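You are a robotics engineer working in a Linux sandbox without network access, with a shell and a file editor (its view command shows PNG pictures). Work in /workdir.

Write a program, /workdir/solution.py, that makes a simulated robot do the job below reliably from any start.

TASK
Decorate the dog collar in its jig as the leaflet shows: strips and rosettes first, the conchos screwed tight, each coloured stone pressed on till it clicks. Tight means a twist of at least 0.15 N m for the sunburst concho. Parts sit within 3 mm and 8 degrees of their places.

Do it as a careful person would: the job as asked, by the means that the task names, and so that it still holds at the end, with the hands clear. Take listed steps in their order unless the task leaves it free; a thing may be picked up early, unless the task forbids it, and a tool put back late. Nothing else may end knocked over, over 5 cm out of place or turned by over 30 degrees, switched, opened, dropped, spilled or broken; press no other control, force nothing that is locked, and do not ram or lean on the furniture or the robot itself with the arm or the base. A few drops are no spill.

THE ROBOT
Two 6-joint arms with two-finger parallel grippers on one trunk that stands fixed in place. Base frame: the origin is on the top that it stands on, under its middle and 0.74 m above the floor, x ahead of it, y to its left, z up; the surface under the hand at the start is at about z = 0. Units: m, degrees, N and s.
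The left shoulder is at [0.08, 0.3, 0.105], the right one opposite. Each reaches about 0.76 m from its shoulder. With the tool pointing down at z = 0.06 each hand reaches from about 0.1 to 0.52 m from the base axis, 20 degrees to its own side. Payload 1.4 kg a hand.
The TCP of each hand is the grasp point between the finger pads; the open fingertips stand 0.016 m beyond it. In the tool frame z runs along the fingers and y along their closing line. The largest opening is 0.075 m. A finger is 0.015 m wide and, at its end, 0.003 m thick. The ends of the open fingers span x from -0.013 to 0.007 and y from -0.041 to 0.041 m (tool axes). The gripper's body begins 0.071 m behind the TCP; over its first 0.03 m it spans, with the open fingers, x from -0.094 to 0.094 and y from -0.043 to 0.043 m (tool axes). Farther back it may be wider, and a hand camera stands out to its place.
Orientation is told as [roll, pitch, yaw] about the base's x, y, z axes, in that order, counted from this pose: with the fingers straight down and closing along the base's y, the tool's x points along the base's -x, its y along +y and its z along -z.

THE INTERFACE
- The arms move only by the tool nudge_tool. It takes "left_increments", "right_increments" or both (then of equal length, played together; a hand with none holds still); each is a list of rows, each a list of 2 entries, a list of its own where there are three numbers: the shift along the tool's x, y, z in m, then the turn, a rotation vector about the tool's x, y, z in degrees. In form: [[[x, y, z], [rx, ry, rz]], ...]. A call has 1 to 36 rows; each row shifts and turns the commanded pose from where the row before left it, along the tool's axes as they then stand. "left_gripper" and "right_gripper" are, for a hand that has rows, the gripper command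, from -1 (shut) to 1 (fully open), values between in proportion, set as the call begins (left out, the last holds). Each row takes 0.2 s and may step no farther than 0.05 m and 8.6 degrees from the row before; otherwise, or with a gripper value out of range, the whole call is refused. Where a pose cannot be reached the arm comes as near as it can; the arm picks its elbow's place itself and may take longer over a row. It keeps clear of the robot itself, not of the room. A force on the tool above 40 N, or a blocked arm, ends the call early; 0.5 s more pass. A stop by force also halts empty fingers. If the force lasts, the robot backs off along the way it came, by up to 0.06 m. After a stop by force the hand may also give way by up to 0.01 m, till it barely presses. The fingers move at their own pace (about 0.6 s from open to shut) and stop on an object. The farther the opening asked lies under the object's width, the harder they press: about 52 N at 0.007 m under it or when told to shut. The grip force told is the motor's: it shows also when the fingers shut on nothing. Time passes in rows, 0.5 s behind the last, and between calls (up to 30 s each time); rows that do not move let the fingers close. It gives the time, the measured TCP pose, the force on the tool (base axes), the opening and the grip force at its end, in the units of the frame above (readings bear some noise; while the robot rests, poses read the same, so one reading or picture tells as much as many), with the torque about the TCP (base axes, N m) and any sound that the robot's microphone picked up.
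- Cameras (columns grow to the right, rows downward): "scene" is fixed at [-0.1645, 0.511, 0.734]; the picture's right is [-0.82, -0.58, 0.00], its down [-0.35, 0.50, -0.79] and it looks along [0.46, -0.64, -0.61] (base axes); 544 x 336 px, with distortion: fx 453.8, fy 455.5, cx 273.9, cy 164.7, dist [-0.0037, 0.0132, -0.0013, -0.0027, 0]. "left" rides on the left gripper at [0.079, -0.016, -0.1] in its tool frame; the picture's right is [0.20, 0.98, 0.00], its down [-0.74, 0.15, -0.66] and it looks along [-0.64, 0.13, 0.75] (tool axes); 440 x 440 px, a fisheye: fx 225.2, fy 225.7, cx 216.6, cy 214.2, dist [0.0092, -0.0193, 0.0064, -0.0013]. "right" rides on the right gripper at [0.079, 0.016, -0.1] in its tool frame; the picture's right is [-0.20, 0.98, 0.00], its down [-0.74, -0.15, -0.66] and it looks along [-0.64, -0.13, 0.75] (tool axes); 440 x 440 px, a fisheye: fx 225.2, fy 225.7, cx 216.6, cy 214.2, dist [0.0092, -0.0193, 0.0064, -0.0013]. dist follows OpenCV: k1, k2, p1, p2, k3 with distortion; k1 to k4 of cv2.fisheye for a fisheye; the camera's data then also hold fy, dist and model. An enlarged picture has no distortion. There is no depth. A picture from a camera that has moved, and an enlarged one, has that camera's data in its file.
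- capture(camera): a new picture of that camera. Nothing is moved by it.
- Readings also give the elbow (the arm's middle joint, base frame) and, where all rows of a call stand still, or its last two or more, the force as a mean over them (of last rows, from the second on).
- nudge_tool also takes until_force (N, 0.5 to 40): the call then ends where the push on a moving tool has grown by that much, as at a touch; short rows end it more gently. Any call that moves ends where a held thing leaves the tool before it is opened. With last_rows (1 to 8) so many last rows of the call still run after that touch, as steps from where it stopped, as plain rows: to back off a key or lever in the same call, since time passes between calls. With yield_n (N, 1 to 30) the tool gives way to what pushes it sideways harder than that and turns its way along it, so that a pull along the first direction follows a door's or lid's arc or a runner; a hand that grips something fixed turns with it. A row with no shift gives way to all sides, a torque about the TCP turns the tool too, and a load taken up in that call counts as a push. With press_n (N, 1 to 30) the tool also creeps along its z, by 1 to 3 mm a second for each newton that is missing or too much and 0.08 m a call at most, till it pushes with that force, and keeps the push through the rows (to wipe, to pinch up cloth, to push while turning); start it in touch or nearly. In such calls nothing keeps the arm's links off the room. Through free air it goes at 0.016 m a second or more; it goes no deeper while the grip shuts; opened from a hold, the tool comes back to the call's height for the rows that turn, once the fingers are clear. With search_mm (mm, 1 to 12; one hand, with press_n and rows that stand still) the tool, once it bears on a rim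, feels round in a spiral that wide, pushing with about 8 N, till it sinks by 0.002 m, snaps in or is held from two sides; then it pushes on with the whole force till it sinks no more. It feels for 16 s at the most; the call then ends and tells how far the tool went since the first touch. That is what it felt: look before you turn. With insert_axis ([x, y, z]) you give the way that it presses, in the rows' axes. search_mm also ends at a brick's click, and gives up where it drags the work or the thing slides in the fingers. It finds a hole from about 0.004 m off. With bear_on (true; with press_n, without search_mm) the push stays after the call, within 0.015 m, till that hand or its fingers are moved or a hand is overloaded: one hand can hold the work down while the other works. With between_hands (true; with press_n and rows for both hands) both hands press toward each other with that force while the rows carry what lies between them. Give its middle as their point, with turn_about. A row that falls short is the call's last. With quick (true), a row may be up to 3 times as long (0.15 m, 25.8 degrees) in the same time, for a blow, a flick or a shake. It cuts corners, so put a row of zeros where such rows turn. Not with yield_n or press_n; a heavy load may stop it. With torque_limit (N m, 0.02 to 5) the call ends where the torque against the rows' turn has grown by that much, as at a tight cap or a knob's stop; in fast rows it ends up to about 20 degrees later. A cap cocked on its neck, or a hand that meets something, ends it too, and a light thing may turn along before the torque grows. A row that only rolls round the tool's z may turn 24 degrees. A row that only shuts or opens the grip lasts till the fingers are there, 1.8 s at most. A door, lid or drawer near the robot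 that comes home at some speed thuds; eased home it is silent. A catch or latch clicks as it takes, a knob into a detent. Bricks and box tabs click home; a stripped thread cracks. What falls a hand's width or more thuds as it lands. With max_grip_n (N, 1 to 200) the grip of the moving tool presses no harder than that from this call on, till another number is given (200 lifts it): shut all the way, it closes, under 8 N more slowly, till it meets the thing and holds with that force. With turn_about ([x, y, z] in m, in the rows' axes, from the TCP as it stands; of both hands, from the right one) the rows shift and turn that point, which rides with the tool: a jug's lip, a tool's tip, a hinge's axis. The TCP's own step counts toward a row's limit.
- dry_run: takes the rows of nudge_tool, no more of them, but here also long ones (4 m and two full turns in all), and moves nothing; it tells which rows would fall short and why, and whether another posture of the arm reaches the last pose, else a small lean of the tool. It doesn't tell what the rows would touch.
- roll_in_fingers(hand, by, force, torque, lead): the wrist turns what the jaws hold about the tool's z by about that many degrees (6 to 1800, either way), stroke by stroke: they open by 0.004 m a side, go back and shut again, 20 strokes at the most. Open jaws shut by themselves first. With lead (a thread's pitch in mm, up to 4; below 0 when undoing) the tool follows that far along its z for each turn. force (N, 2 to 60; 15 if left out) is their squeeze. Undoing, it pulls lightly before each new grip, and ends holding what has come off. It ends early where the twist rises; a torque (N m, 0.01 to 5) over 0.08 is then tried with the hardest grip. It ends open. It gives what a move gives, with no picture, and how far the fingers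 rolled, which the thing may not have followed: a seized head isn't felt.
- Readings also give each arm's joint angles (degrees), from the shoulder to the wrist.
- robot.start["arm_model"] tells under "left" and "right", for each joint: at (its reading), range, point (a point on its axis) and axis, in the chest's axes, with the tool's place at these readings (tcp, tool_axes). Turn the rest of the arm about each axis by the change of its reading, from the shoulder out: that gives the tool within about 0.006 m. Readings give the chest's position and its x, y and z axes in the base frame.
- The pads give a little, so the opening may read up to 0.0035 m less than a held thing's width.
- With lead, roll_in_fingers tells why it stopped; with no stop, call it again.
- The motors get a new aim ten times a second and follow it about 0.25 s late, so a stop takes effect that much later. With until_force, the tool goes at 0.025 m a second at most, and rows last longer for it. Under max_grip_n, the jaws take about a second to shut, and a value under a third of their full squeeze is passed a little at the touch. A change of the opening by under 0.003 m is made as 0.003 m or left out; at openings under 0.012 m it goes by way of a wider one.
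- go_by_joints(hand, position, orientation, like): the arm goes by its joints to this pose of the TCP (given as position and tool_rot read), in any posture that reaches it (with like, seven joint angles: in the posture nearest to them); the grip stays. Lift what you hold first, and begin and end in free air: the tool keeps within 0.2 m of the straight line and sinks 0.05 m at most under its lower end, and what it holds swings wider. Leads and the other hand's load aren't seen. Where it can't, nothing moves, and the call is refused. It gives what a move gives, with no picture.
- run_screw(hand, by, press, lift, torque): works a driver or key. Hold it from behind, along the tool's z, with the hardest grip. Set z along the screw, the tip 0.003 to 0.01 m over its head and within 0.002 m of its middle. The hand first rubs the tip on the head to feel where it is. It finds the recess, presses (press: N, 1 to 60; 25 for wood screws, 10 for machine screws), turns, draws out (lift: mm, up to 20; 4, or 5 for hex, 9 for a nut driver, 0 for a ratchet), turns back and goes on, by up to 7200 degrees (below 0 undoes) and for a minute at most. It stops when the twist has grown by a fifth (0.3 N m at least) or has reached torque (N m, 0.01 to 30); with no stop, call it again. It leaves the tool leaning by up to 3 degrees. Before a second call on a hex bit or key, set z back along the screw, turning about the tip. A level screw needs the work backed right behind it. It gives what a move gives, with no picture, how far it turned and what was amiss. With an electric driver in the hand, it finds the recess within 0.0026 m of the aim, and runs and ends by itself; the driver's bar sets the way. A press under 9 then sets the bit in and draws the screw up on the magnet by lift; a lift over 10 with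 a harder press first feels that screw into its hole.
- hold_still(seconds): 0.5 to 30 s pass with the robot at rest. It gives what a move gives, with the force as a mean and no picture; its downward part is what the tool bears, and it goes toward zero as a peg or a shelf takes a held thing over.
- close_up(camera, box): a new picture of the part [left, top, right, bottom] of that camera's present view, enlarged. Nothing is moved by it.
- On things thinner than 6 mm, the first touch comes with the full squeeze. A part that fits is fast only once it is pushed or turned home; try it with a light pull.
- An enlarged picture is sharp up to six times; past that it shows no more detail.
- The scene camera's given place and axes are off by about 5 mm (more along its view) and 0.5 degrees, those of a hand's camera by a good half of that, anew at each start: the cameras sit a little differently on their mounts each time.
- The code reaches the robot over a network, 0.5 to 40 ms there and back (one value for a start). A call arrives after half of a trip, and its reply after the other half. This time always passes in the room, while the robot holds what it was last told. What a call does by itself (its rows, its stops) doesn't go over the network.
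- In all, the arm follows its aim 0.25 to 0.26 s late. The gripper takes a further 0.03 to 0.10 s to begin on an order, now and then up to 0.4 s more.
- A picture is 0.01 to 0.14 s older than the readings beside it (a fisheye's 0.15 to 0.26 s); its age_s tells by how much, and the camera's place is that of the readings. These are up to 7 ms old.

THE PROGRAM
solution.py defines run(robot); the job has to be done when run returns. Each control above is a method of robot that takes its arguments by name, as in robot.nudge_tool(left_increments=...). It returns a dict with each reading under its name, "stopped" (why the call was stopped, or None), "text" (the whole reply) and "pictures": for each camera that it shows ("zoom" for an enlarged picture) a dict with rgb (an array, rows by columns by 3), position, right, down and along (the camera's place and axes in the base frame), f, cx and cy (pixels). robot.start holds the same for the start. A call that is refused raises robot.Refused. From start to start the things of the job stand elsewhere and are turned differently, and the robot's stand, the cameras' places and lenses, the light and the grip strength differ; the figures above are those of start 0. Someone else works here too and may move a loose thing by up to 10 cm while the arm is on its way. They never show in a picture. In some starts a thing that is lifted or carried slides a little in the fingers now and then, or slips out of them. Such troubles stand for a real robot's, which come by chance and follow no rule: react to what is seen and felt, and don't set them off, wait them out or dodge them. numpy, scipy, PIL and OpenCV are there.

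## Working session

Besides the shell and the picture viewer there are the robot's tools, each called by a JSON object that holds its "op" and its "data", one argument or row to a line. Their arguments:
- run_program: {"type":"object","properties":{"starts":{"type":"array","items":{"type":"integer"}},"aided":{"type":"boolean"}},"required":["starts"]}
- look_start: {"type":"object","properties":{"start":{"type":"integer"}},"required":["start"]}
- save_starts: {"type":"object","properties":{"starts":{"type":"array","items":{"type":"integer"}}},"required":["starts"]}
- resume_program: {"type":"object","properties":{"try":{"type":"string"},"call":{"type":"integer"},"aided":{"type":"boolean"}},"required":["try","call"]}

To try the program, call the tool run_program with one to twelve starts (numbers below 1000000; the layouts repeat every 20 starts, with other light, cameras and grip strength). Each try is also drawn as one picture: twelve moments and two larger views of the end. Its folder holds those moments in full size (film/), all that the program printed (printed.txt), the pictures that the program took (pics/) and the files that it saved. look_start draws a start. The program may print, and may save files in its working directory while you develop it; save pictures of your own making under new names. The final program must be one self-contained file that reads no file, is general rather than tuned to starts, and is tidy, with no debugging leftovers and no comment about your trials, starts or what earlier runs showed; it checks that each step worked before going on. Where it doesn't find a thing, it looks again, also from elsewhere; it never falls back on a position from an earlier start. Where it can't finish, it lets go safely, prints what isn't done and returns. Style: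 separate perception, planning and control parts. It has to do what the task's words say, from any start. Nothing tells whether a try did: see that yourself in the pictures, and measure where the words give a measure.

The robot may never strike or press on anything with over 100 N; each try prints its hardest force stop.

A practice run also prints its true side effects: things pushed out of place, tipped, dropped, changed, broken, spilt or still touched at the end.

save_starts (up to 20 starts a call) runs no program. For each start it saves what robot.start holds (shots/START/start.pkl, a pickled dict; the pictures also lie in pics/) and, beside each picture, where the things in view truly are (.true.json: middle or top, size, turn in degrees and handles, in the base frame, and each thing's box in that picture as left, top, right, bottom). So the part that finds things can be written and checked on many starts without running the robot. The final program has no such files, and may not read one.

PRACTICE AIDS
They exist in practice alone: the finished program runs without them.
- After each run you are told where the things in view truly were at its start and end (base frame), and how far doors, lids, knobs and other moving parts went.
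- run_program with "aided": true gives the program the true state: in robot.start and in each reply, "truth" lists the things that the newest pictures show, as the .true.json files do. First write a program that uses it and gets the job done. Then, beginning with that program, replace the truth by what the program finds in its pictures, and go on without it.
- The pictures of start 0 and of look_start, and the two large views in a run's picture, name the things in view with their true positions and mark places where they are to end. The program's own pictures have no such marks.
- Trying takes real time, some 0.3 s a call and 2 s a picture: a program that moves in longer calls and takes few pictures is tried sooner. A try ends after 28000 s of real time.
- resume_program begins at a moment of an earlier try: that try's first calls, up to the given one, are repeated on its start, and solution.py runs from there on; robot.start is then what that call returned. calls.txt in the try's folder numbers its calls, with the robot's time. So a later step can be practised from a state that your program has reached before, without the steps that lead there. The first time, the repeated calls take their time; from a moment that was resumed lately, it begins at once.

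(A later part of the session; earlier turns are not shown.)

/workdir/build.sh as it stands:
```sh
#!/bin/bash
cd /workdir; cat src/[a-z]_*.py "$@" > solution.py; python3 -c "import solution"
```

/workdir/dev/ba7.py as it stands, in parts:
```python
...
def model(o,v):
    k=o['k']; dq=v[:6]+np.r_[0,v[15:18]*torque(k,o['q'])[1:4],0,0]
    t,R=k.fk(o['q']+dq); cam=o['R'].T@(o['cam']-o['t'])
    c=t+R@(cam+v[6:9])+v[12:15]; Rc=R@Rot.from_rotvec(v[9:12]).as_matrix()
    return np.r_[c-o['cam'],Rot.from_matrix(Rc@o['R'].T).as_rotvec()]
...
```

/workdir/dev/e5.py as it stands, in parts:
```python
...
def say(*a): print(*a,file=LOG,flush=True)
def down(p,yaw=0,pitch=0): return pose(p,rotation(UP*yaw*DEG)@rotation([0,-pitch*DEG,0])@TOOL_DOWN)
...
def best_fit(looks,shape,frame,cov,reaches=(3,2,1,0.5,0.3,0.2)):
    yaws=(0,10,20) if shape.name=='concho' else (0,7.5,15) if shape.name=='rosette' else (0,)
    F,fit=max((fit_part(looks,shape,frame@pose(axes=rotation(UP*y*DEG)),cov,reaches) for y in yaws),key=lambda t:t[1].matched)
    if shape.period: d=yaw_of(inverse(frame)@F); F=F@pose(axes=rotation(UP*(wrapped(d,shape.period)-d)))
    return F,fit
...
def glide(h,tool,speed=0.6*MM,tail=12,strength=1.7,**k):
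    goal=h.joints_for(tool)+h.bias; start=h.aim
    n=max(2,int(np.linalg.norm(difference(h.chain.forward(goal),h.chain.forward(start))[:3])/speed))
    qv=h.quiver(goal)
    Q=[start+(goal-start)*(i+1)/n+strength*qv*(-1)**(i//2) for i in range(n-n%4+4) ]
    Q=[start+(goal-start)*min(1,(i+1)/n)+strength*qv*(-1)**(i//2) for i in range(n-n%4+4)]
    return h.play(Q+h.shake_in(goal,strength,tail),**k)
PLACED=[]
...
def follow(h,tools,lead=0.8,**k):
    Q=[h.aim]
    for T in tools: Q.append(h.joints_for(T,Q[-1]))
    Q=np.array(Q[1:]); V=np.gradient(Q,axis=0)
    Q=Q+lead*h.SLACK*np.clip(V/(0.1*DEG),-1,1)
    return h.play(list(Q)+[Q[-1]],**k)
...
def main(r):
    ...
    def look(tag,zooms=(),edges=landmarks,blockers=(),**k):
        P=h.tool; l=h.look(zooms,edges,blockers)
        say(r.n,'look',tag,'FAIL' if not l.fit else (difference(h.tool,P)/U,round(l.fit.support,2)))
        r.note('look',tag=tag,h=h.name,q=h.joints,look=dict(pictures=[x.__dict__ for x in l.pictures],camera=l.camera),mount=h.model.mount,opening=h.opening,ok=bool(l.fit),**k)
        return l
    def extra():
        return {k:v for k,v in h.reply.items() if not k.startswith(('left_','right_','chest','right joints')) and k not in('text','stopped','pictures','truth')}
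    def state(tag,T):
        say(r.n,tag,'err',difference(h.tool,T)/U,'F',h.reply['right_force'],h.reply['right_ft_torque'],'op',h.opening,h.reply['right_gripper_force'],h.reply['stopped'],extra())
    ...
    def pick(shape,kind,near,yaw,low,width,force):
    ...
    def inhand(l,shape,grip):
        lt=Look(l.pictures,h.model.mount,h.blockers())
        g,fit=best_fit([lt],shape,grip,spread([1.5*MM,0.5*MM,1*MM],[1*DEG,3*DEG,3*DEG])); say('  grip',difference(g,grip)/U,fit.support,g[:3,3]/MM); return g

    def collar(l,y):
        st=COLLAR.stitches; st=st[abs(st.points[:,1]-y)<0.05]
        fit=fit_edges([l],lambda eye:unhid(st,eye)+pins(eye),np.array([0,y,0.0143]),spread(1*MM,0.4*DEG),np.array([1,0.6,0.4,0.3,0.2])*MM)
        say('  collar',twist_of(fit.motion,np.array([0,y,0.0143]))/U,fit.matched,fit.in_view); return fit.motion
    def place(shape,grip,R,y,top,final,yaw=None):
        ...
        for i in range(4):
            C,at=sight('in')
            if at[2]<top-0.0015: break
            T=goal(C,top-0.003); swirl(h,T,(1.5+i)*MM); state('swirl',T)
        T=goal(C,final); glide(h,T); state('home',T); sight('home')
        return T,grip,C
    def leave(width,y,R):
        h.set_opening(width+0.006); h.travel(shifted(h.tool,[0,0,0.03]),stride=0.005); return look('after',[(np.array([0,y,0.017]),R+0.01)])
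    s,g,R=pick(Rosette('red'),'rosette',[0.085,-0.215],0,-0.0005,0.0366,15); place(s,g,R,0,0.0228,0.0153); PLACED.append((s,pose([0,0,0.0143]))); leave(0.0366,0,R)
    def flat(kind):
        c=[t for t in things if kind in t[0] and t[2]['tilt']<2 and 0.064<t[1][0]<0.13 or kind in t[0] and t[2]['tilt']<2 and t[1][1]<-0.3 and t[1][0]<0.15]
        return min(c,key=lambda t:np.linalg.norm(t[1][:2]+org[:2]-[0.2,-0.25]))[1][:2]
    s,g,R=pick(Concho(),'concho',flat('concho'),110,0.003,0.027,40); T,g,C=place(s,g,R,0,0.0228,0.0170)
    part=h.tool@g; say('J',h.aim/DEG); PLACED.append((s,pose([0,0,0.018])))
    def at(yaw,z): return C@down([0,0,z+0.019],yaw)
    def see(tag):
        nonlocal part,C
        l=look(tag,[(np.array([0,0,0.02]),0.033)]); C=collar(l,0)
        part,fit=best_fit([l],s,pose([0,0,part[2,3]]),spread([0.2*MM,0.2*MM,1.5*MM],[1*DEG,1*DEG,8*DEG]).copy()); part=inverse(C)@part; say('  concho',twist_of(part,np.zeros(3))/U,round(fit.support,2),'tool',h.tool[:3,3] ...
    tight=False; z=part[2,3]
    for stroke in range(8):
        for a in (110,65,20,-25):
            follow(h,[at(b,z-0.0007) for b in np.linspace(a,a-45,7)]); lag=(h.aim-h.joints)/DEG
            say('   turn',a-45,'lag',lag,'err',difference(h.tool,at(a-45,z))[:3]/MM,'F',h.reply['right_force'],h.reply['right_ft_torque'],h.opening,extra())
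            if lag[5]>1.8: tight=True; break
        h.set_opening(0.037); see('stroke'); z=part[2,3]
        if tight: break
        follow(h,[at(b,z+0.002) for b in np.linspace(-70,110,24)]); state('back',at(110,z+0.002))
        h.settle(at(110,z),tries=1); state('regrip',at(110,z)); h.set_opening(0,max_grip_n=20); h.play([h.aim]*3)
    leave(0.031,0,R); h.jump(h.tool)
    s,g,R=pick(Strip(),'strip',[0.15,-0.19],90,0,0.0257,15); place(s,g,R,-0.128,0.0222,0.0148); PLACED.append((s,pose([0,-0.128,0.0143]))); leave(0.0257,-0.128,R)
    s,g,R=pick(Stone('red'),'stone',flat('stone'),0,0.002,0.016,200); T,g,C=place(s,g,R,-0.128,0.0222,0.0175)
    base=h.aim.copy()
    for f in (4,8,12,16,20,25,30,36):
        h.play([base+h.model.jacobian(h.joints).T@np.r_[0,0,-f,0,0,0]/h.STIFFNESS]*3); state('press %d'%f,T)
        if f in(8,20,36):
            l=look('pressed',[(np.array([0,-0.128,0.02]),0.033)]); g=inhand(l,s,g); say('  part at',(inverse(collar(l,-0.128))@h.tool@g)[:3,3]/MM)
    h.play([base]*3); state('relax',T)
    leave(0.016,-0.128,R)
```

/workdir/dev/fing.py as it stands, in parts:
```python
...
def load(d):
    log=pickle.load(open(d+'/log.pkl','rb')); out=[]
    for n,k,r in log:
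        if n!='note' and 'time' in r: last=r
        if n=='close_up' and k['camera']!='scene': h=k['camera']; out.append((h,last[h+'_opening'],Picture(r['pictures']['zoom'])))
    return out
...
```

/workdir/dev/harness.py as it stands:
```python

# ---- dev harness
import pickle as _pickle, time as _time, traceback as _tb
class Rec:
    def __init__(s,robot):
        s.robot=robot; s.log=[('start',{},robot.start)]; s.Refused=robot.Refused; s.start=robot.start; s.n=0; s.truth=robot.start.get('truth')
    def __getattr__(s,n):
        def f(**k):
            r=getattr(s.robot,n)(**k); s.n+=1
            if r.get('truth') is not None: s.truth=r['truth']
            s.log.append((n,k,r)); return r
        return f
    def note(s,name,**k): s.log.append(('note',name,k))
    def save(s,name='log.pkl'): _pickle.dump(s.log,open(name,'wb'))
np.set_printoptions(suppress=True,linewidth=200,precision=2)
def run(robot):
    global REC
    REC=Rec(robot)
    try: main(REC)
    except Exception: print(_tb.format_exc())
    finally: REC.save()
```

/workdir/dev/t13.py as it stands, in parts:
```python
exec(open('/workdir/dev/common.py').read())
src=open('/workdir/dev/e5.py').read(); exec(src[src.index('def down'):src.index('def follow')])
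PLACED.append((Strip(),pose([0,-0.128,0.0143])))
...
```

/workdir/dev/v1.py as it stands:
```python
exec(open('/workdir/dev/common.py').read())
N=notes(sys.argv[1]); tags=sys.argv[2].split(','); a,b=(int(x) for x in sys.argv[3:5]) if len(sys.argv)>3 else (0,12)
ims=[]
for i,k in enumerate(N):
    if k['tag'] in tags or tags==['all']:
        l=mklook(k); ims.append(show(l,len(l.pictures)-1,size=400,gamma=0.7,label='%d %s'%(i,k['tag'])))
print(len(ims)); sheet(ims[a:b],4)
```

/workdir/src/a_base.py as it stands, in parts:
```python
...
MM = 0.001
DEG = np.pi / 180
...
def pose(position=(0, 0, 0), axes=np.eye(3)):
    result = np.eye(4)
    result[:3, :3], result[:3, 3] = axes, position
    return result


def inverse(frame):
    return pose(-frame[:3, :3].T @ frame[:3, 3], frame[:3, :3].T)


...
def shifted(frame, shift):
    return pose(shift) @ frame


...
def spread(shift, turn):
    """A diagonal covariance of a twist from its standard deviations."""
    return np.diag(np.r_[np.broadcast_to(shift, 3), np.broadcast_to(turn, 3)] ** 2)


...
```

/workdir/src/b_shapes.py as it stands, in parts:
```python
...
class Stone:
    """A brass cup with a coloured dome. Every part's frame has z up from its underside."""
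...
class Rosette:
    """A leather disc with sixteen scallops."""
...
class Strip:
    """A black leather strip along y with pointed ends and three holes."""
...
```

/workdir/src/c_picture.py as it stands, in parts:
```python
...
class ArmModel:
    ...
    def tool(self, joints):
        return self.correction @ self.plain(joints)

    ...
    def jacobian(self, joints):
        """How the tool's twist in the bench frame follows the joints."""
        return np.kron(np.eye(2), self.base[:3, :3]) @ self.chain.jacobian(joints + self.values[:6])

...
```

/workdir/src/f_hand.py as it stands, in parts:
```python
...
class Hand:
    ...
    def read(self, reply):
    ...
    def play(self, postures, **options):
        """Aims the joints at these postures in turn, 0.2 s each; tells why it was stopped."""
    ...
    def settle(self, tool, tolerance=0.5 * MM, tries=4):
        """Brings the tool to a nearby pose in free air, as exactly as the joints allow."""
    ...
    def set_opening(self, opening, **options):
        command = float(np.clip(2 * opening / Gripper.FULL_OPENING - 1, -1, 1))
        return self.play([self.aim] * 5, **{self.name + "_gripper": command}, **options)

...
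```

View /workdir/pics/m1.png

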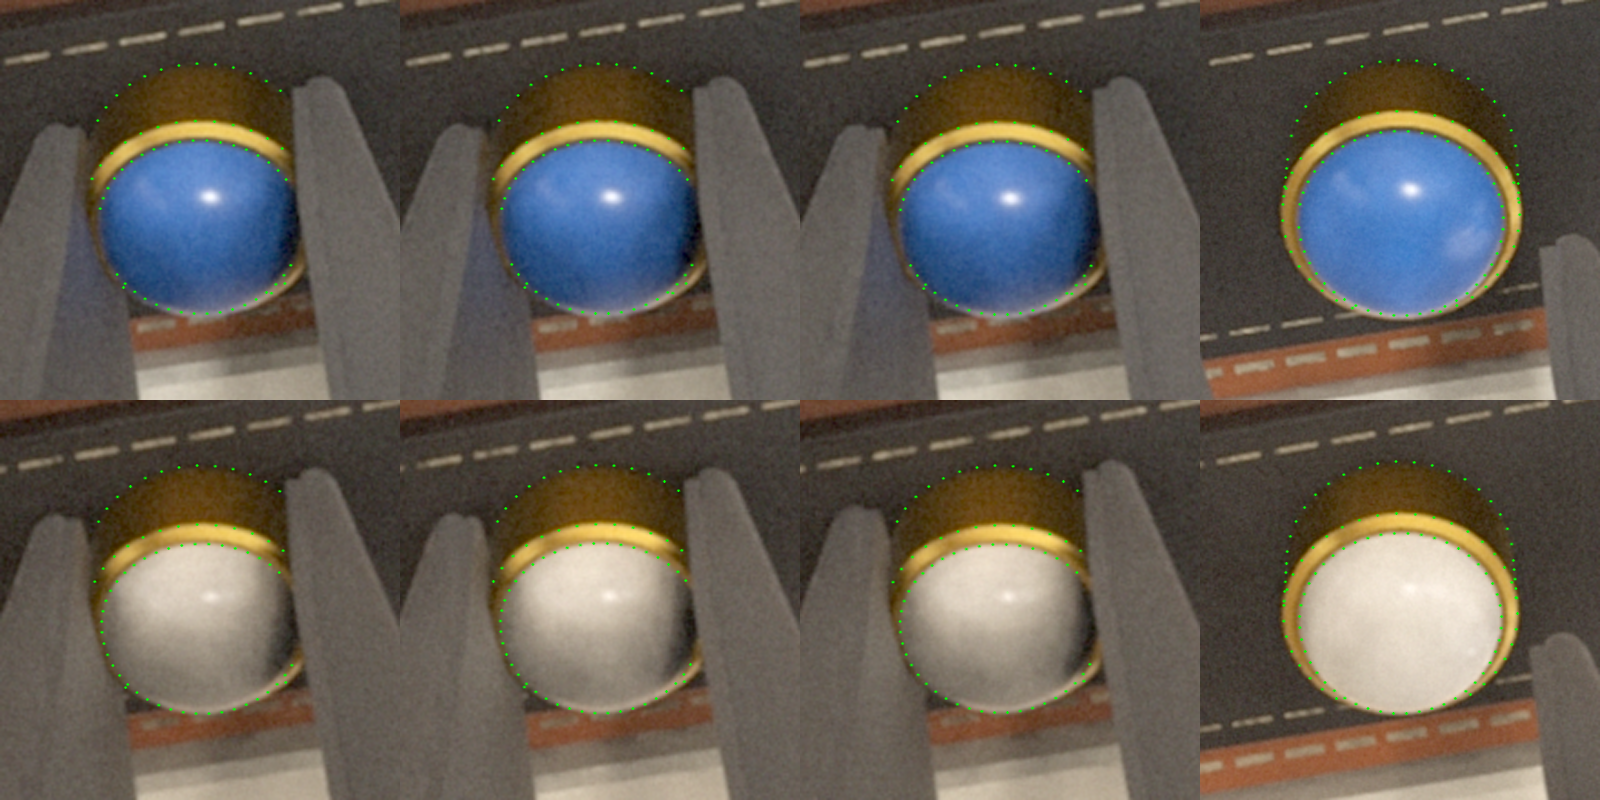

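```bash
cd /workdir; python3 - <<'E'
s=open('dev/e5.py').read()
a=s.index("    tight=False; z=part[2,3]")
head=s[:a].replace("g,fit=best_fit([lt],shape,grip,spread([1.5*MM,0.5*MM,1*MM],[1*DEG,3*DEG,3*DEG]))","g,fit=best_fit([lt],shape,grip,spread([1.5*MM,1*MM,0.15*MM],[1*DEG,3*DEG,3*DEG]))")
head=head.replace("    s,g,R=pick(Rosette('red')","""    def flat(kind):
        c=[t for t in things if kind in t[0] and t[2]['tilt']<2 and 0.064<t[1][0]<0.13 or kind in t[0] and t[2]['tilt']<2 and t[1][1]<-0.3 and t[1][0]<0.15]
        t=min(c,key=lambda t:np.linalg.norm(t[1][:2]+org[:2]-[0.2,-0.25])); return t[1][:2]
    s,g,R=pick(Strip(),'strip',[0.15,-0.19],90,0,0.0257,15); place(s,g,R,-0.128,0.0222,0.0148); PLACED.append((s,pose([0,-0.128,0.0143]))); leave(0.0257,-0.128,R)
    s,g,R=pick(Stone('red'),'stone',flat('stone'),0,0.0025,0.016,200); y={'white':-0.096,'red':-0.128,'blue':-0.160}[s.colour]; say(s.colour); T,g,C=place(s,g,R,y,0.0222,0.0175)
    base=h.aim.copy()
    for f in (0,8,16,25,38):
        h.play([base+h.model.jacobian(h.joints).T@np.r_[0,0,-f*u,0,0,0]/h.STIFFNESS for u in (.25,.5,.75,1,1,1)]); state('press %d'%f,T)
        glide(h,shifted(T,[0,0,0.002])); state('pull',T)
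        l=look('pressed',[(np.array([0,y,0.02]),0.033)]); g=inhand(l,s,g); say('  part at',(inverse(collar(l,y))@h.tool@g)[:3,3]/MM)
        glide(h,T)
    leave(0.016,y,R)
    T=down([0,y,0.029+0.016+0.003]); h.set_opening(0); h.settle(T); base=h.aim.copy()
    for f in (8,16,25,38):
        h.play([base+h.model.jacobian(h.joints).T@np.r_[0,0,-f*u,0,0,0]/h.STIFFNESS for u in (.25,.5,.75,1,1,1)]); state('top press %d'%f,T)
    h.play([base]*4); leave(0.016,y,R)
    s,g,R=pick(Rosette('red')""")
body='''    tight=False; z=part[2,3]
    for stroke in range(12):
        for a in (110,65,20,-25):
            stop=follow(h,[at(b,z-0.0007) for b in np.linspace(a,a-45,7)]); lag=(h.aim-h.joints)/DEG
            say('   turn',a-45,'lag',lag[5].round(2),'T',h.reply['right_ft_torque'][2],extra())
            if lag[5]>1.3: tight=True; break
        if tight:
            a-=45
            if a<-40:
                h.set_opening(0.037); follow(h,[at(b,z+0.002) for b in np.linspace(a,110,24)]); h.settle(at(110,z),tries=1); a=110
            h.set_opening(0,max_grip_n=200); h.play([h.aim]*3)
            for b in np.arange(a,a-45,-1.5):
                follow(h,[at(b,z),at(b-1.5,z)]); lag=(h.aim-h.joints)/DEG
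                say('   tighten',b-1.5,'lag',lag[5].round(2),'T',h.reply['right_ft_torque'],h.reply['right_gripper_force'],h.reply['stopped'],extra())
                if h.reply['stopped']: break
        h.set_opening(0.037); see('stroke'); z=part[2,3]
        if tight: break
        follow(h,[at(b,z+0.002) for b in np.linspace(-70,110,24)])
        h.settle(at(110,z),tries=1); h.set_opening(0,max_grip_n=20); h.play([h.aim]*3)
    leave(0.031,0,R)
'''
open('dev/e6.py','w').write(head+body)
E
./build.sh dev/e6.py dev/harness.py
```

```text
(no output)
```

{"op": "run_program", "data": {
  "starts": [20,2],
  "aided": true
}}

```text
start 20: the program ran to its end; ended at 729 s after 300 calls; force stops 0; side effects: none; picture: runs/014_start20/film.png
truly, at the start (base frame, m): leather overlay strip middle [0.34, 0.042, 0.018], turned -87.0 degrees; leather overlay strip middle [0.346, -0.282, 0.018], turned -90.0 degrees; leather rosette middle [0.275, -0.025, 0.018], turned -90.0 degrees; leather rosette middle [0.275, -0.315, 0.018], turned -90.0 degrees; leather rosette middle [0.275, 0.095, 0.018], turned -90.0 degrees; sunburst concho middle [0.257, 0.239, 0.005], turned 98.0 degrees; sunburst concho middle [0.235, -0.425, 0.005], turned -144.0 degrees; sunburst concho middle [0.255, -0.162, 0.013], turned 159.0 degrees; stone stud middle [0.309, -0.374, 0.006], turned -79.0 degrees; stone stud middle [0.384, -0.301, 0.006], turned -111.0 degrees; stone stud middle [0.285, -0.231, 0.014], turned -171.0 degrees; stone stud middle [0.398, -0.194, 0.006], turned -45.0 degrees; stone stud middle [0.39, -0.012, 0.006], turned 142.0 degrees; stone stud middle [0.315, 0.143, 0.01], turned 160.0 degrees; knurled pommel nut middle [0.315, 0.305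, 0.011], turned 90.0 degrees; steel butt ring middle [0.32, 0.38, 0.005], turned -90.0 degrees
truly, at the end (base frame, m): leather overlay strip middle [0.34, 0.042, 0.018], turned -87.0 degrees; leather overlay strip middle [0.189, -0.229, 0.015], turned -90.0 degrees; leather rosette middle [0.275, -0.025, 0.018], turned -90.0 degrees; leather rosette middle [0.189, -0.101, 0.015], turned -87.0 degrees; leather rosette middle [0.275, 0.095, 0.018], turned -90.0 degrees; sunburst concho middle [0.257, 0.239, 0.005], turned 98.0 degrees; sunburst concho middle [0.235, -0.425, 0.005], turned -144.0 degrees; sunburst concho middle [0.19, -0.101, 0.022], turned 129.0 degrees; stone stud middle [0.309, -0.374, 0.006], turned -79.0 degrees; stone stud middle [0.384, -0.301, 0.006], turned -111.0 degrees; stone stud middle [0.19, -0.197, 0.023], turned -165.0 degrees; stone stud middle [0.398, -0.194, 0.006], turned -45.0 degrees; stone stud middle [0.39, -0.012, 0.006], turned 142.0 degrees; stone stud middle [0.315, 0.143, 0.01], turned 160.0 degrees; dog collar middle [0.19, -0.113, 0.015], turned -90.0 degrees; knurled pommel nut middle [0.315, 0.305, 0.011], turned 90.0 degrees

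start 2: the program ran to its end; ended at 550 s after 223 calls; force stops 0; side effects: none; picture: runs/014_start2/film.png
truly, at the start (base frame, m): leather overlay strip middle [0.383, 0.051, 0.014], turned -82.0 degrees; leather overlay strip middle [0.379, -0.234, 0.018], turned -83.0 degrees; leather rosette middle [0.325, 0.025, 0.018], turned -90.0 degrees; leather rosette middle [0.325, -0.265, 0.018], turned -90.0 degrees; leather rosette middle [0.325, 0.145, 0.018], turned -90.0 degrees; sunburst concho middle [0.333, 0.258, 0.005], turned -148.0 degrees; sunburst concho middle [0.341, -0.075, 0.013], turned -30.0 degrees; sunburst concho middle [0.336, -0.14, 0.013], turned -87.0 degrees; stone stud middle [0.289, -0.219, 0.006], turned 2.0 degrees; stone stud middle [0.36, -0.031, 0.014], turned -167.0 degrees; stone stud middle [0.453, 0.016, 0.006], turned -134.0 degrees; stone stud middle [0.46, 0.156, 0.006], turned 47.0 degrees; stone stud middle [0.445, -0.225, 0.006], turned -60.0 degrees; stone stud middle [0.344, -0.339, 0.006], turned 151.0 degrees; knurled pommel nut middle [0.365, 0.355, 0.011], turned 90.0 degrees; leather handle ring middle [0.29, 0.375, 0.007], turned -90.0 degrees
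truly, at the end (base frame, m): leather overlay strip middle [0.383, 0.051, 0.014], turned -82.0 degrees; leather overlay strip middle [0.24, -0.179, 0.015], turned -90.0 degrees; leather rosette middle [0.325, 0.025, 0.018], turned -90.0 degrees; leather rosette middle [0.24, -0.051, 0.015], turned -88.0 degrees; leather rosette middle [0.325, 0.145, 0.018], turned -90.0 degrees; sunburst concho middle [0.333, 0.258, 0.005], turned -148.0 degrees; sunburst concho middle [0.24, -0.051, 0.025], turned -175.0 degrees; stone stud middle [0.289, -0.219, 0.006], turned 2.0 degrees; stone stud middle [0.36, -0.031, 0.014], turned -167.0 degrees; stone stud middle [0.453, 0.016, 0.006], turned -134.0 degrees; stone stud middle [0.46, 0.156, 0.006], turned 47.0 degrees; stone stud middle [0.445, -0.225, 0.006], turned -60.0 degrees; stone stud middle [0.241, -0.147, 0.023], turned 148.0 degrees; dog collar middle [0.24, -0.063, 0.015], turned -90.0 degrees; knurled pommel nut middle [0.365, 0.355, 0.011], turned 90.0 degrees; leather handle ring middle [0.29, 0.375, 0.007], turned -90.0 degrees
```

```bash
cd /workdir; f(){ sed "s/array//g; s/  */ /g; s/{'time': [0-9.]*}//; s/None//; s/'time': [0-9.]*//" $1 | cut -c1-150; }; for d in 20 2; do echo == $d; f runs/014_start$d/verbose.txt | grep "^blue\|^red\|^white\|PART\|part at\|concho\|press\|pull\|swirl\|tighten\|turn -70\|ound" | grep -v look | sed 's/err \[\([^ ]* [^ ]* [^ ]* [^ ]*\)[^]]*\]/err \1/; s/op .*[0-9] *$//' ; done
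```

```text
== 20
 PART at [-0.28 0.33 38.99] [-0.75 0.25 -0.01]
 PART at [ 0.49 0.77 24.64] [0.24 0.05 0.34]
 PART at [-0.48 0.23 17.73] [ 0.16 0.28 -0.03]
 PART at [ 0.03 0.6 15.49] [0.01 0.02 0.23]
white
 PART at [ 1.02 -0.81 41.11] [-1.3 -1.85 11.2 ]
 PART at [-0.48 1.23 23.9 ] [ 0.38 2.16 11.38]
 PART at [ 0.37 -0.21 18.33] [ 0.05 -0.1 11.6 ]
 PART at [ 0.16 -0.45 18.97] [-0.14 0.42 11.84]
67 press 0 err  0.35 -0.37 1.03 F [1.7, 0.4, -0.9] [-0.07, 0.0, -0.02] 
68 pull err -0.23 0.03 1.94 -0.01 F [-0.9, 0.3, 0.6] [-0.03, -0.04, -0.02] 
 part at [ -0.02 -95.9 19.66]
72 press 8 err  1.02 -0.64 -0.5 F [-0.1, -0.2, 7.4] [0.04, -0.03, 0.02] 
74 pull err  0.19 0.45 4.03 F [0.6, 0.1, 1.4] [0.03, -0.01, 0.0] 
 part at [ -0.08 -95.53 22.08]
78 press 16 err  1.05 -0.38 -0.63 F [0.1, -0.3, 12.6] [0.02, -0.06, -0.03] 
80 pull err  0.44 -1.68 2.56 F [0.0, -0.6, -1.7] [-0.04, -0.03, -0.02] 
 part at [ 0.62 -96.3 20.18]
84 press 25 err  1.54 -0.61 -1.66 F [0.2, -0.6, 20.1] [0.05, -0.01, 0.0] 
87 pull err  0.15 -0.51 2.65 F [-0.2, -0.5, -0.2] [-0.11, 0.02, 0.01] 
 part at [ 1.21 -96.6 19.79]
91 press 38 err -1.21 -2.44 -6.32 -1.62 F [-0.1, -0.3, 26.9] [0.08, 0.05, -0.05] 
94 pull err  0.2 -1.51 3.61 F [1.0, 0.3, -2.2] [-0.11, 0.01, -0.01] 
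 part at [ 2.7 -97.19 22.26]
107 t
108 t
109 t
110 t
 PART at [-0.16 -1.94 42.97] [-1.19 0.14 11.45]
 PART at [-2.47 -1.55 25.55] [-0.36 0.66 11.67]
 PART at [-2.38 -1.34 21.29] [-0.14 -1.15 11.59]
 PART at [-2.18 -1.11 21.07] [ 0.13 -1.77 11.37]
 PART at [-3.03 -0.97 45.67] [-0.83 -0.61 -1.26]
 PART at [-3.65 -1.54 25.97] [0.4 0.45 5.4 ]
 PART at [-1.43 -1.34 21.89] [-0.02 0.08 5.74]
172 swirl err -0.4 -0.82 0.21 -0.06 F [0.0, 1.1, -1.7] [-0.02, 0.03, -0.03] 
 PART at [ 0.03 -0.51 20.11] [-0.27 -0.1 5.79]
 PART at [-0.01 -0.38 19.92] [-0.15 -0.09 6.08]
 turn -70 lag 0.18 T 0.03 
 concho [ 0.03 0.3 19.94 -0.24 -0.23 5.68] 0.72 tool [-3.68 -0.56 43.33]
 turn -70 lag 0.34 T 0.02 
 concho [ 0.02 0.36 19.61 -0.14 -0.23 6.01] 0.76 tool [-1.09 -0.97 43.29]
 turn -70 lag 0.02 T 0.06 
 concho [ 0.1 0.23 19.01 -0.31 -0.19 5.91] 0.75 tool [-1.47 0.35 42.66]
 turn -70 lag 0.14 T 0.07 
 concho [ 0.03 0.35 18.85 -0.15 -0.18 5.69] 0.75 tool [-1.02 -0.45 41.29]
 turn -70 lag 0.19 T 0.03 
 concho [ 0. 0.53 18.65 0.06 -0.22 5.65] 0.77 tool [-2.52 -1.52 40.35]
 turn -70 lag -0.28 T 0.05 
 concho [ 0.01 0.49 18.18 -0.02 -0.22 5.67] 0.74 tool [-2.97 -1.3 39.5 ]
 turn -70 lag 0.64 T 0.04 
 concho [ 0.05 0.3 17.61 -0.23 -0.2 5.91] 0.74 tool [-1.56 0.32 40.9 ]
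 turn -70 lag 1.78 T 0.14 
 tighten 108.5 lag 1.41 T [0.08, -0.02, 0.15] 52.0  
 tighten 107.0 lag 1.75 T [0.0, -0.01, 0.15] 51.9  
 tighten 105.5 lag 1.95 T [0.04, -0.03, 0.21] 52.2  
 tighten 104.0 lag 1.94 T [0.02, -0.04, 0.19] 52.1  
 tighten 102.5 lag 1.66 T [0.05, 0.02, 0.2] 51.9  
 tighten 101.0 lag 1.98 T [0.0, 0.0, 0.25] 51.8  
 tighten 99.5 lag 1.95 T [-0.03, -0.03, 0.18] 52.1  
 tighten 98.0 lag 1.96 T [0.02, -0.05, 0.28] 51.9  
 tighten 96.5 lag 2.12 T [0.05, -0.03, 0.3] 52.0  
 tighten 95.0 lag 2.3 T [0.01, 0.01, 0.33] 51.7  
 tighten 93.5 lag 2.59 T [0.01, -0.01, 0.28] 52.3  
 tighten 92.0 lag 2.46 T [-0.05, 0.01, 0.32] 51.8  
 tighten 90.5 lag 2.93 T [-0.03, -0.04, 0.35] 52.4  
 tighten 89.0 lag 2.83 T [0.01, 0.0, 0.36] 52.0  
 tighten 87.5 lag 3.25 T [0.01, 0.02, 0.39] 52.1  
 tighten 86.0 lag 3.32 T [0.01, 0.0, 0.4] 51.7  
 tighten 84.5 lag 3.48 T [-0.02, 0.0, 0.41] 51.9  
 tighten 83.0 lag 3.72 T [-0.02, 0.01, 0.47] 51.6  
 tighten 81.5 lag 3.59 T [-0.01, 0.02, 0.46] 52.2  
 tighten 80.0 lag 3.62 T [0.01, -0.05, 0.5] 52.3  
 tighten 78.5 lag 3.95 T [0.02, -0.03, 0.49] 52.5  
 tighten 77.0 lag 4.13 T [-0.01, 0.0, 0.56] 51.8  
 tighten 75.5 lag 4.31 T [0.0, -0.01, 0.56] 52.0  
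 tighten 74.0 lag 4.41 T [-0.05, 0.02, 0.57] 52.1  
 tighten 72.5 lag 3.75 T [0.02, 0.01, 0.58] 52.1  
 tighten 71.0 lag 3.72 T [0.01, -0.02, 0.53] 51.9  
 tighten 69.5 lag 3.48 T [0.02, 0.0, 0.43] 51.9  
 tighten 68.0 lag 3.29 T [-0.04, -0.03, 0.4] 51.7  
 tighten 66.5 lag 3.09 T [0.01, -0.08, 0.36] 52.0  
 tighten 65.0 lag 2.97 T [0.03, -0.01, 0.33] 51.5  
 concho [ 0.14 0. 16.74 0.48 -0.48 8.77] 0.72 tool [-1.89 -0.25 36.87]
== 2
 PART at [ 3.03 -1.75 39.6 ] [-0.49 0.32 0.11]
 PART at [ 0.35 1.04 24.58] [ 0.19 -0.13 0.27]
 PART at [ 0.42 0.73 17.53] [0.58 0.32 0.22]
 PART at [ 0.05 0.52 15.7 ] [-0.16 -0.06 -0.05]
white
 PART at [ 1.87 -2.74 41.58] [-0.62 1.84 10.98]
 PART at [-0.84 0.01 23.64] [-0.3 -2.06 11.24]
 PART at [ 0.75 1.78 22.25] [ 0.36 0.41 11.13]
65 swirl err  0.74 0.53 0.73 F [-0.9, -1.6, 0.2] [-0.01, -0.05, 0.03] 
 PART at [ 0.73 -0.46 19.97] [ 0.17 -0.62 11.35]
 PART at [ 0.78 -0.6 17.74] [-0.21 -0.38 11.67]
71 press 0 err  0.71 -0.76 -0.26 F [-1.0, 1.0, -0.1] [0.02, 0.04, 0.02] 
72 pull err  0.92 -0.61 3.04 F [-0.5, -0.4, -0.1] [-0.03, -0.01, -0.02] 
 part at [ 0.65 -96.58 21.41]
76 press 8 err  1.85 -0.21 -1.23 F [0.1, 0.4, 6.1] [-0.01, 0.0, 0.0] 
78 pull err  1.27 0.41 2.91 F [1.8, 0.7, 0.5] [0.0, -0.01, -0.03] 
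 part at [ 1.06 -96. 20.75]
82 press 16 err  1.95 -1.52 -2.14 F [-0.1, -0.1, 14.2] [-0.06, 0.02, -0.02] 
84 pull err  1.06 -0.08 3.61 F [1.0, 0.0, 0.2] [0.01, 0.0, 0.0] 
 part at [ 0.66 -95.21 22.14]
88 press 25 err  1.83 -1.37 -2.31 F [-0.3, 0.1, 20.7] [-0.04, 0.07, -0.01] 
91 pull err  1.42 -1.5 4.57 F [-0.1, -0.2, -0.2] [0.01, -0.01, 0.02] 
 part at [ 2.11 -96.58 22.4 ]
95 press 38 err -0. -2.67 -4.3 -0.71 F [2.0, 1.2, 30.6] [-0.03, 0.19, -0.02] 
99 pull err  2.15 -2.14 6.73 F [-0.8, -0.9, -0.1] [0.01, 0.0, -0.02] 
 part at [ 2.7 -96.16 24.37]
112 t
113 t
114 t
115 t
 PART at [ 5.16 -7.29 44.01] [-1.19 -0.85 11.7 ]
 PART at [-0.28 -2.64 24.61] [-0.55 0.59 12.14]
 PART at [-1.47 -1. 22.11] [-0.01 -0.65 12.38]
146 swirl err  0.4 -0.62 0.84 F [0.9, 0.0, 0.1] [0.03, 0.0, 0.0] 
 PART at [ 1.25 0.28 21. ] [-0.1 0.33 12.62]
 PART at [-0.01 -0.46 16.54] [ 0.13 -0.2 12.76]
 PART at [ 6.38 -5. 46.41] [1.6 0.19 3.58]
 PART at [ 0.23 -2.01 23.75] [ 0. -0.17 3.62]
 PART at [-0.55 0.98 20.4 ] [1.12 0.18 4.01]
 PART at [-0.56 1.05 20.33] [1.24 0.25 4.4 ]
 tighten 63.5 lag 1.66 T [-0.02, -0.04, 0.08] 59.5  
 tighten 62.0 lag 1.3 T [-0.08, -0.05, 0.07] 59.2  
 tighten 60.5 lag 1.44 T [-0.07, -0.04, 0.03] 59.0  
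 tighten 59.0 lag 1.55 T [-0.05, 0.02, 0.05] 58.0  
 tighten 57.5 lag 1.46 T [-0.02, -0.07, 0.05] 58.9  
 tighten 56.0 lag 1.47 T [-0.07, -0.06, 0.04] 58.9  
 tighten 54.5 lag 1.3 T [-0.01, -0.01, 0.07] 58.7  
 tighten 53.0 lag 1.29 T [0.05, -0.05, 0.04] 58.0  
 tighten 51.5 lag 1.48 T [0.08, -0.04, 0.12] 58.7  
 tighten 50.0 lag 1.25 T [-0.01, -0.06, 0.08] 58.8  
 tighten 48.5 lag 1.58 T [0.0, 0.01, 0.06] 58.9  
 tighten 47.0 lag 1.64 T [0.01, -0.05, 0.04] 58.4  
 tighten 45.5 lag 1.17 T [0.06, 0.0, 0.04] 58.9  
 tighten 44.0 lag 1.19 T [0.05, 0.0, 0.06] 58.7  
 tighten 42.5 lag 1.37 T [0.01, 0.04, 0.05] 58.6  
 tighten 41.0 lag 1.39 T [0.06, -0.03, 0.07] 58.8  
 tighten 39.5 lag 1.08 T [0.09, -0.06, 0.07] 58.9  
 tighten 38.0 lag 1.44 T [0.04, 0.03, 0.03] 58.9  
 tighten 36.5 lag 1.25 T [0.01, -0.08, 0.03] 59.1  
 tighten 35.0 lag 1.25 T [0.08, -0.04, 0.01] 58.2  
 tighten 33.5 lag 1.21 T [0.11, 0.05, 0.03] 58.5  
 tighten 32.0 lag 1.22 T [0.04, 0.07, 0.04] 58.4  
 tighten 30.5 lag 1.36 T [0.01, 0.02, 0.06] 59.2  
 tighten 29.0 lag 1.51 T [0.02, 0.0, 0.06] 58.4  
 tighten 27.5 lag 1.41 T [0.1, 0.04, 0.04] 58.8  
 tighten 26.0 lag 1.47 T [0.1, 0.03, 0.05] 58.4  
 tighten 24.5 lag 1.24 T [0.03, 0.05, 0.08] 58.8  
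 tighten 23.0 lag 1.41 T [0.02, 0.04, 0.08] 58.7  
 tighten 21.5 lag 1.5 T [0.02, -0.02, 0.1] 58.8  
 tighten 20.0 lag 1.3 T [-0.08, 0.08, 0.09] 58.9  
 concho [-0.34 -0.02 20.63 0.21 0.4 5.5 ] 0.74 tool [-1.1 -1.24 41.83]
```

```bash
cd /workdir; python3 - <<'E'
import pickle,re
for d in ('014_start2','014_start20'):
    log=pickle.load(open('/workdir/runs/%s/log.pkl'%d,'rb')); c=0; seen=set()
    for i,(n,k,r) in enumerate(log):
        if n!='note':
            c+=1
            if n in('nudge_tool',):
              for line in r['text'].split('\n'):
                key=line.split(':')[0]
                if not re.match(r'(left|right)_(position|tool_rot|force|mean force|ft_torque|opening|gripper_force|joint angles|elbow)$|chest|time|right joints allow',key): print(d,c-1,line)
E
grep "top press" runs/014*/verbose.txt | cut -c1-170; grep "grip \|look pressed" runs/014_start20/verbose.txt | sed -n 7,20p;  python3 dev/v1.py '014_start20' pressed,after,home 2 14
```

```text
014_start20 79 heard: snap
runs/014_start2/verbose.txt:112 top press 8 err [ 1.04 -3.41 -2.49 -0.58 -0.17  0.21] F [0.8, 1.5, 2.5] [-0.03, 0.06, 0.01] op 0.0 45.7 None {'time': 327.8}
runs/014_start2/verbose.txt:113 top press 16 err [ 1.43 -4.   -3.18 -0.68 -0.17  0.21] F [0.6, 1.2, 10.5] [-0.05, 0.07, -0.02] op 0.0 46.0 None {'time': 329.5}
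runs/014_start2/verbose.txt:114 top press 25 err [ 1.54 -4.09 -4.05 -0.79 -0.08  0.11] F [1.7, 1.8, 20.8] [-0.03, 0.13, 0.0] op 0.0 45.9 None {'time': 331.2}
runs/014_start2/verbose.txt:115 top press 38 err [-0.92 -4.91 -7.01 -1.25  0.48  0.19] F [1.6, 0.9, 29.9] [-0.03, 0.14, 0.02] op 0.0 45.8 None {'time': 333.0}
runs/014_start20/verbose.txt:107 top press 8 err [-0.29 -2.79 -3.24 -0.69 -0.16 -0.2 ] F [-0.5, -0.8, 0.9] [0.0, 0.06, 0.0] op 0.0 39.8 None {'time': 302.4}
runs/014_start20/verbose.txt:108 top press 16 err [-0.08 -3.19 -4.15 -0.89 -0.18 -0.3 ] F [-0.1, 0.9, 7.6] [-0.04, 0.06, -0.02] op 0.0 40.0 None {'time': 304.2}
runs/014_start20/verbose.txt:109 top press 25 err [-0.08 -3.49 -4.96 -0.99 -0.18 -0.3 ] F [-1.0, 1.0, 16.6] [0.01, 0.02, 0.01] op 0.0 39.9 None {'time': 305.9}
runs/014_start20/verbose.txt:110 top press 38 err [-1.76 -4.89 -6.78 -1.22  0.11 -0.4 ] F [2.0, 2.4, 28.5] [0.05, 0.02, 0.01] op 0.0 40.3 None {'time': 307.7}
  grip [-0.1   0.   -0.02 -0.06 -0.27 -0.02] 0.71875 [-0.55 -0.14 18.75]
  grip [ 0.17 -0.01 -0.02 -0.04  0.46 -0.01] 0.7619047619047619 [-0.38 -0.14 18.73]
70 look pressed (array([ 0.35, -0.08, -0.32, -0.03,  0.01,  0.03]), 0.83)
  grip [ 0.05  0.01 -0.03  0.01  0.04  0.01] 0.71875 [-0.32 -0.13 18.7 ]
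76 look pressed (array([-0.25, -0.33,  0.19,  0.02,  0.2 , -0.05]), 0.82)
  grip [-0.02 -0.   -0.01  0.12  0.02  0.02] 0.7313432835820896 [-0.34 -0.13 18.69]
82 look pressed (array([ 0.1 ,  1.47,  0.6 , -0.16,  0.04, -0.13]), 0.79)
  grip [-0.36 -0.06 -0.03  0.06 -1.29  0.01] 0.6984126984126984 [-0.7  -0.19 18.66]
89 look pressed (array([-0.25, -0.02, -0.03, -0.03, -0.01, -0.  ]), 0.79)
  grip [-0.56 -0.16 -0.03  0.01 -0.57 -0.  ] 0.6774193548387096 [-1.26 -0.35 18.63]
96 look pressed (array([ 0.09,  0.78,  0.22, -0.02,  0.08,  0.11]), 0.76)
  grip [-1.01 -0.22 -0.07  0.15 -1.06  0.08] 0.6779661016949152 [-2.27 -0.57 18.56]
  grip [ 0.41 -0.83  0.06  0.57 -0.31  0.15] 0.8589743589743589 [-2.42 -0.13 16.3 ]
  grip [0.13 0.   0.01 0.09 0.61 0.07] 0.9102564102564102 [-2.28 -0.13 16.32]
14
```

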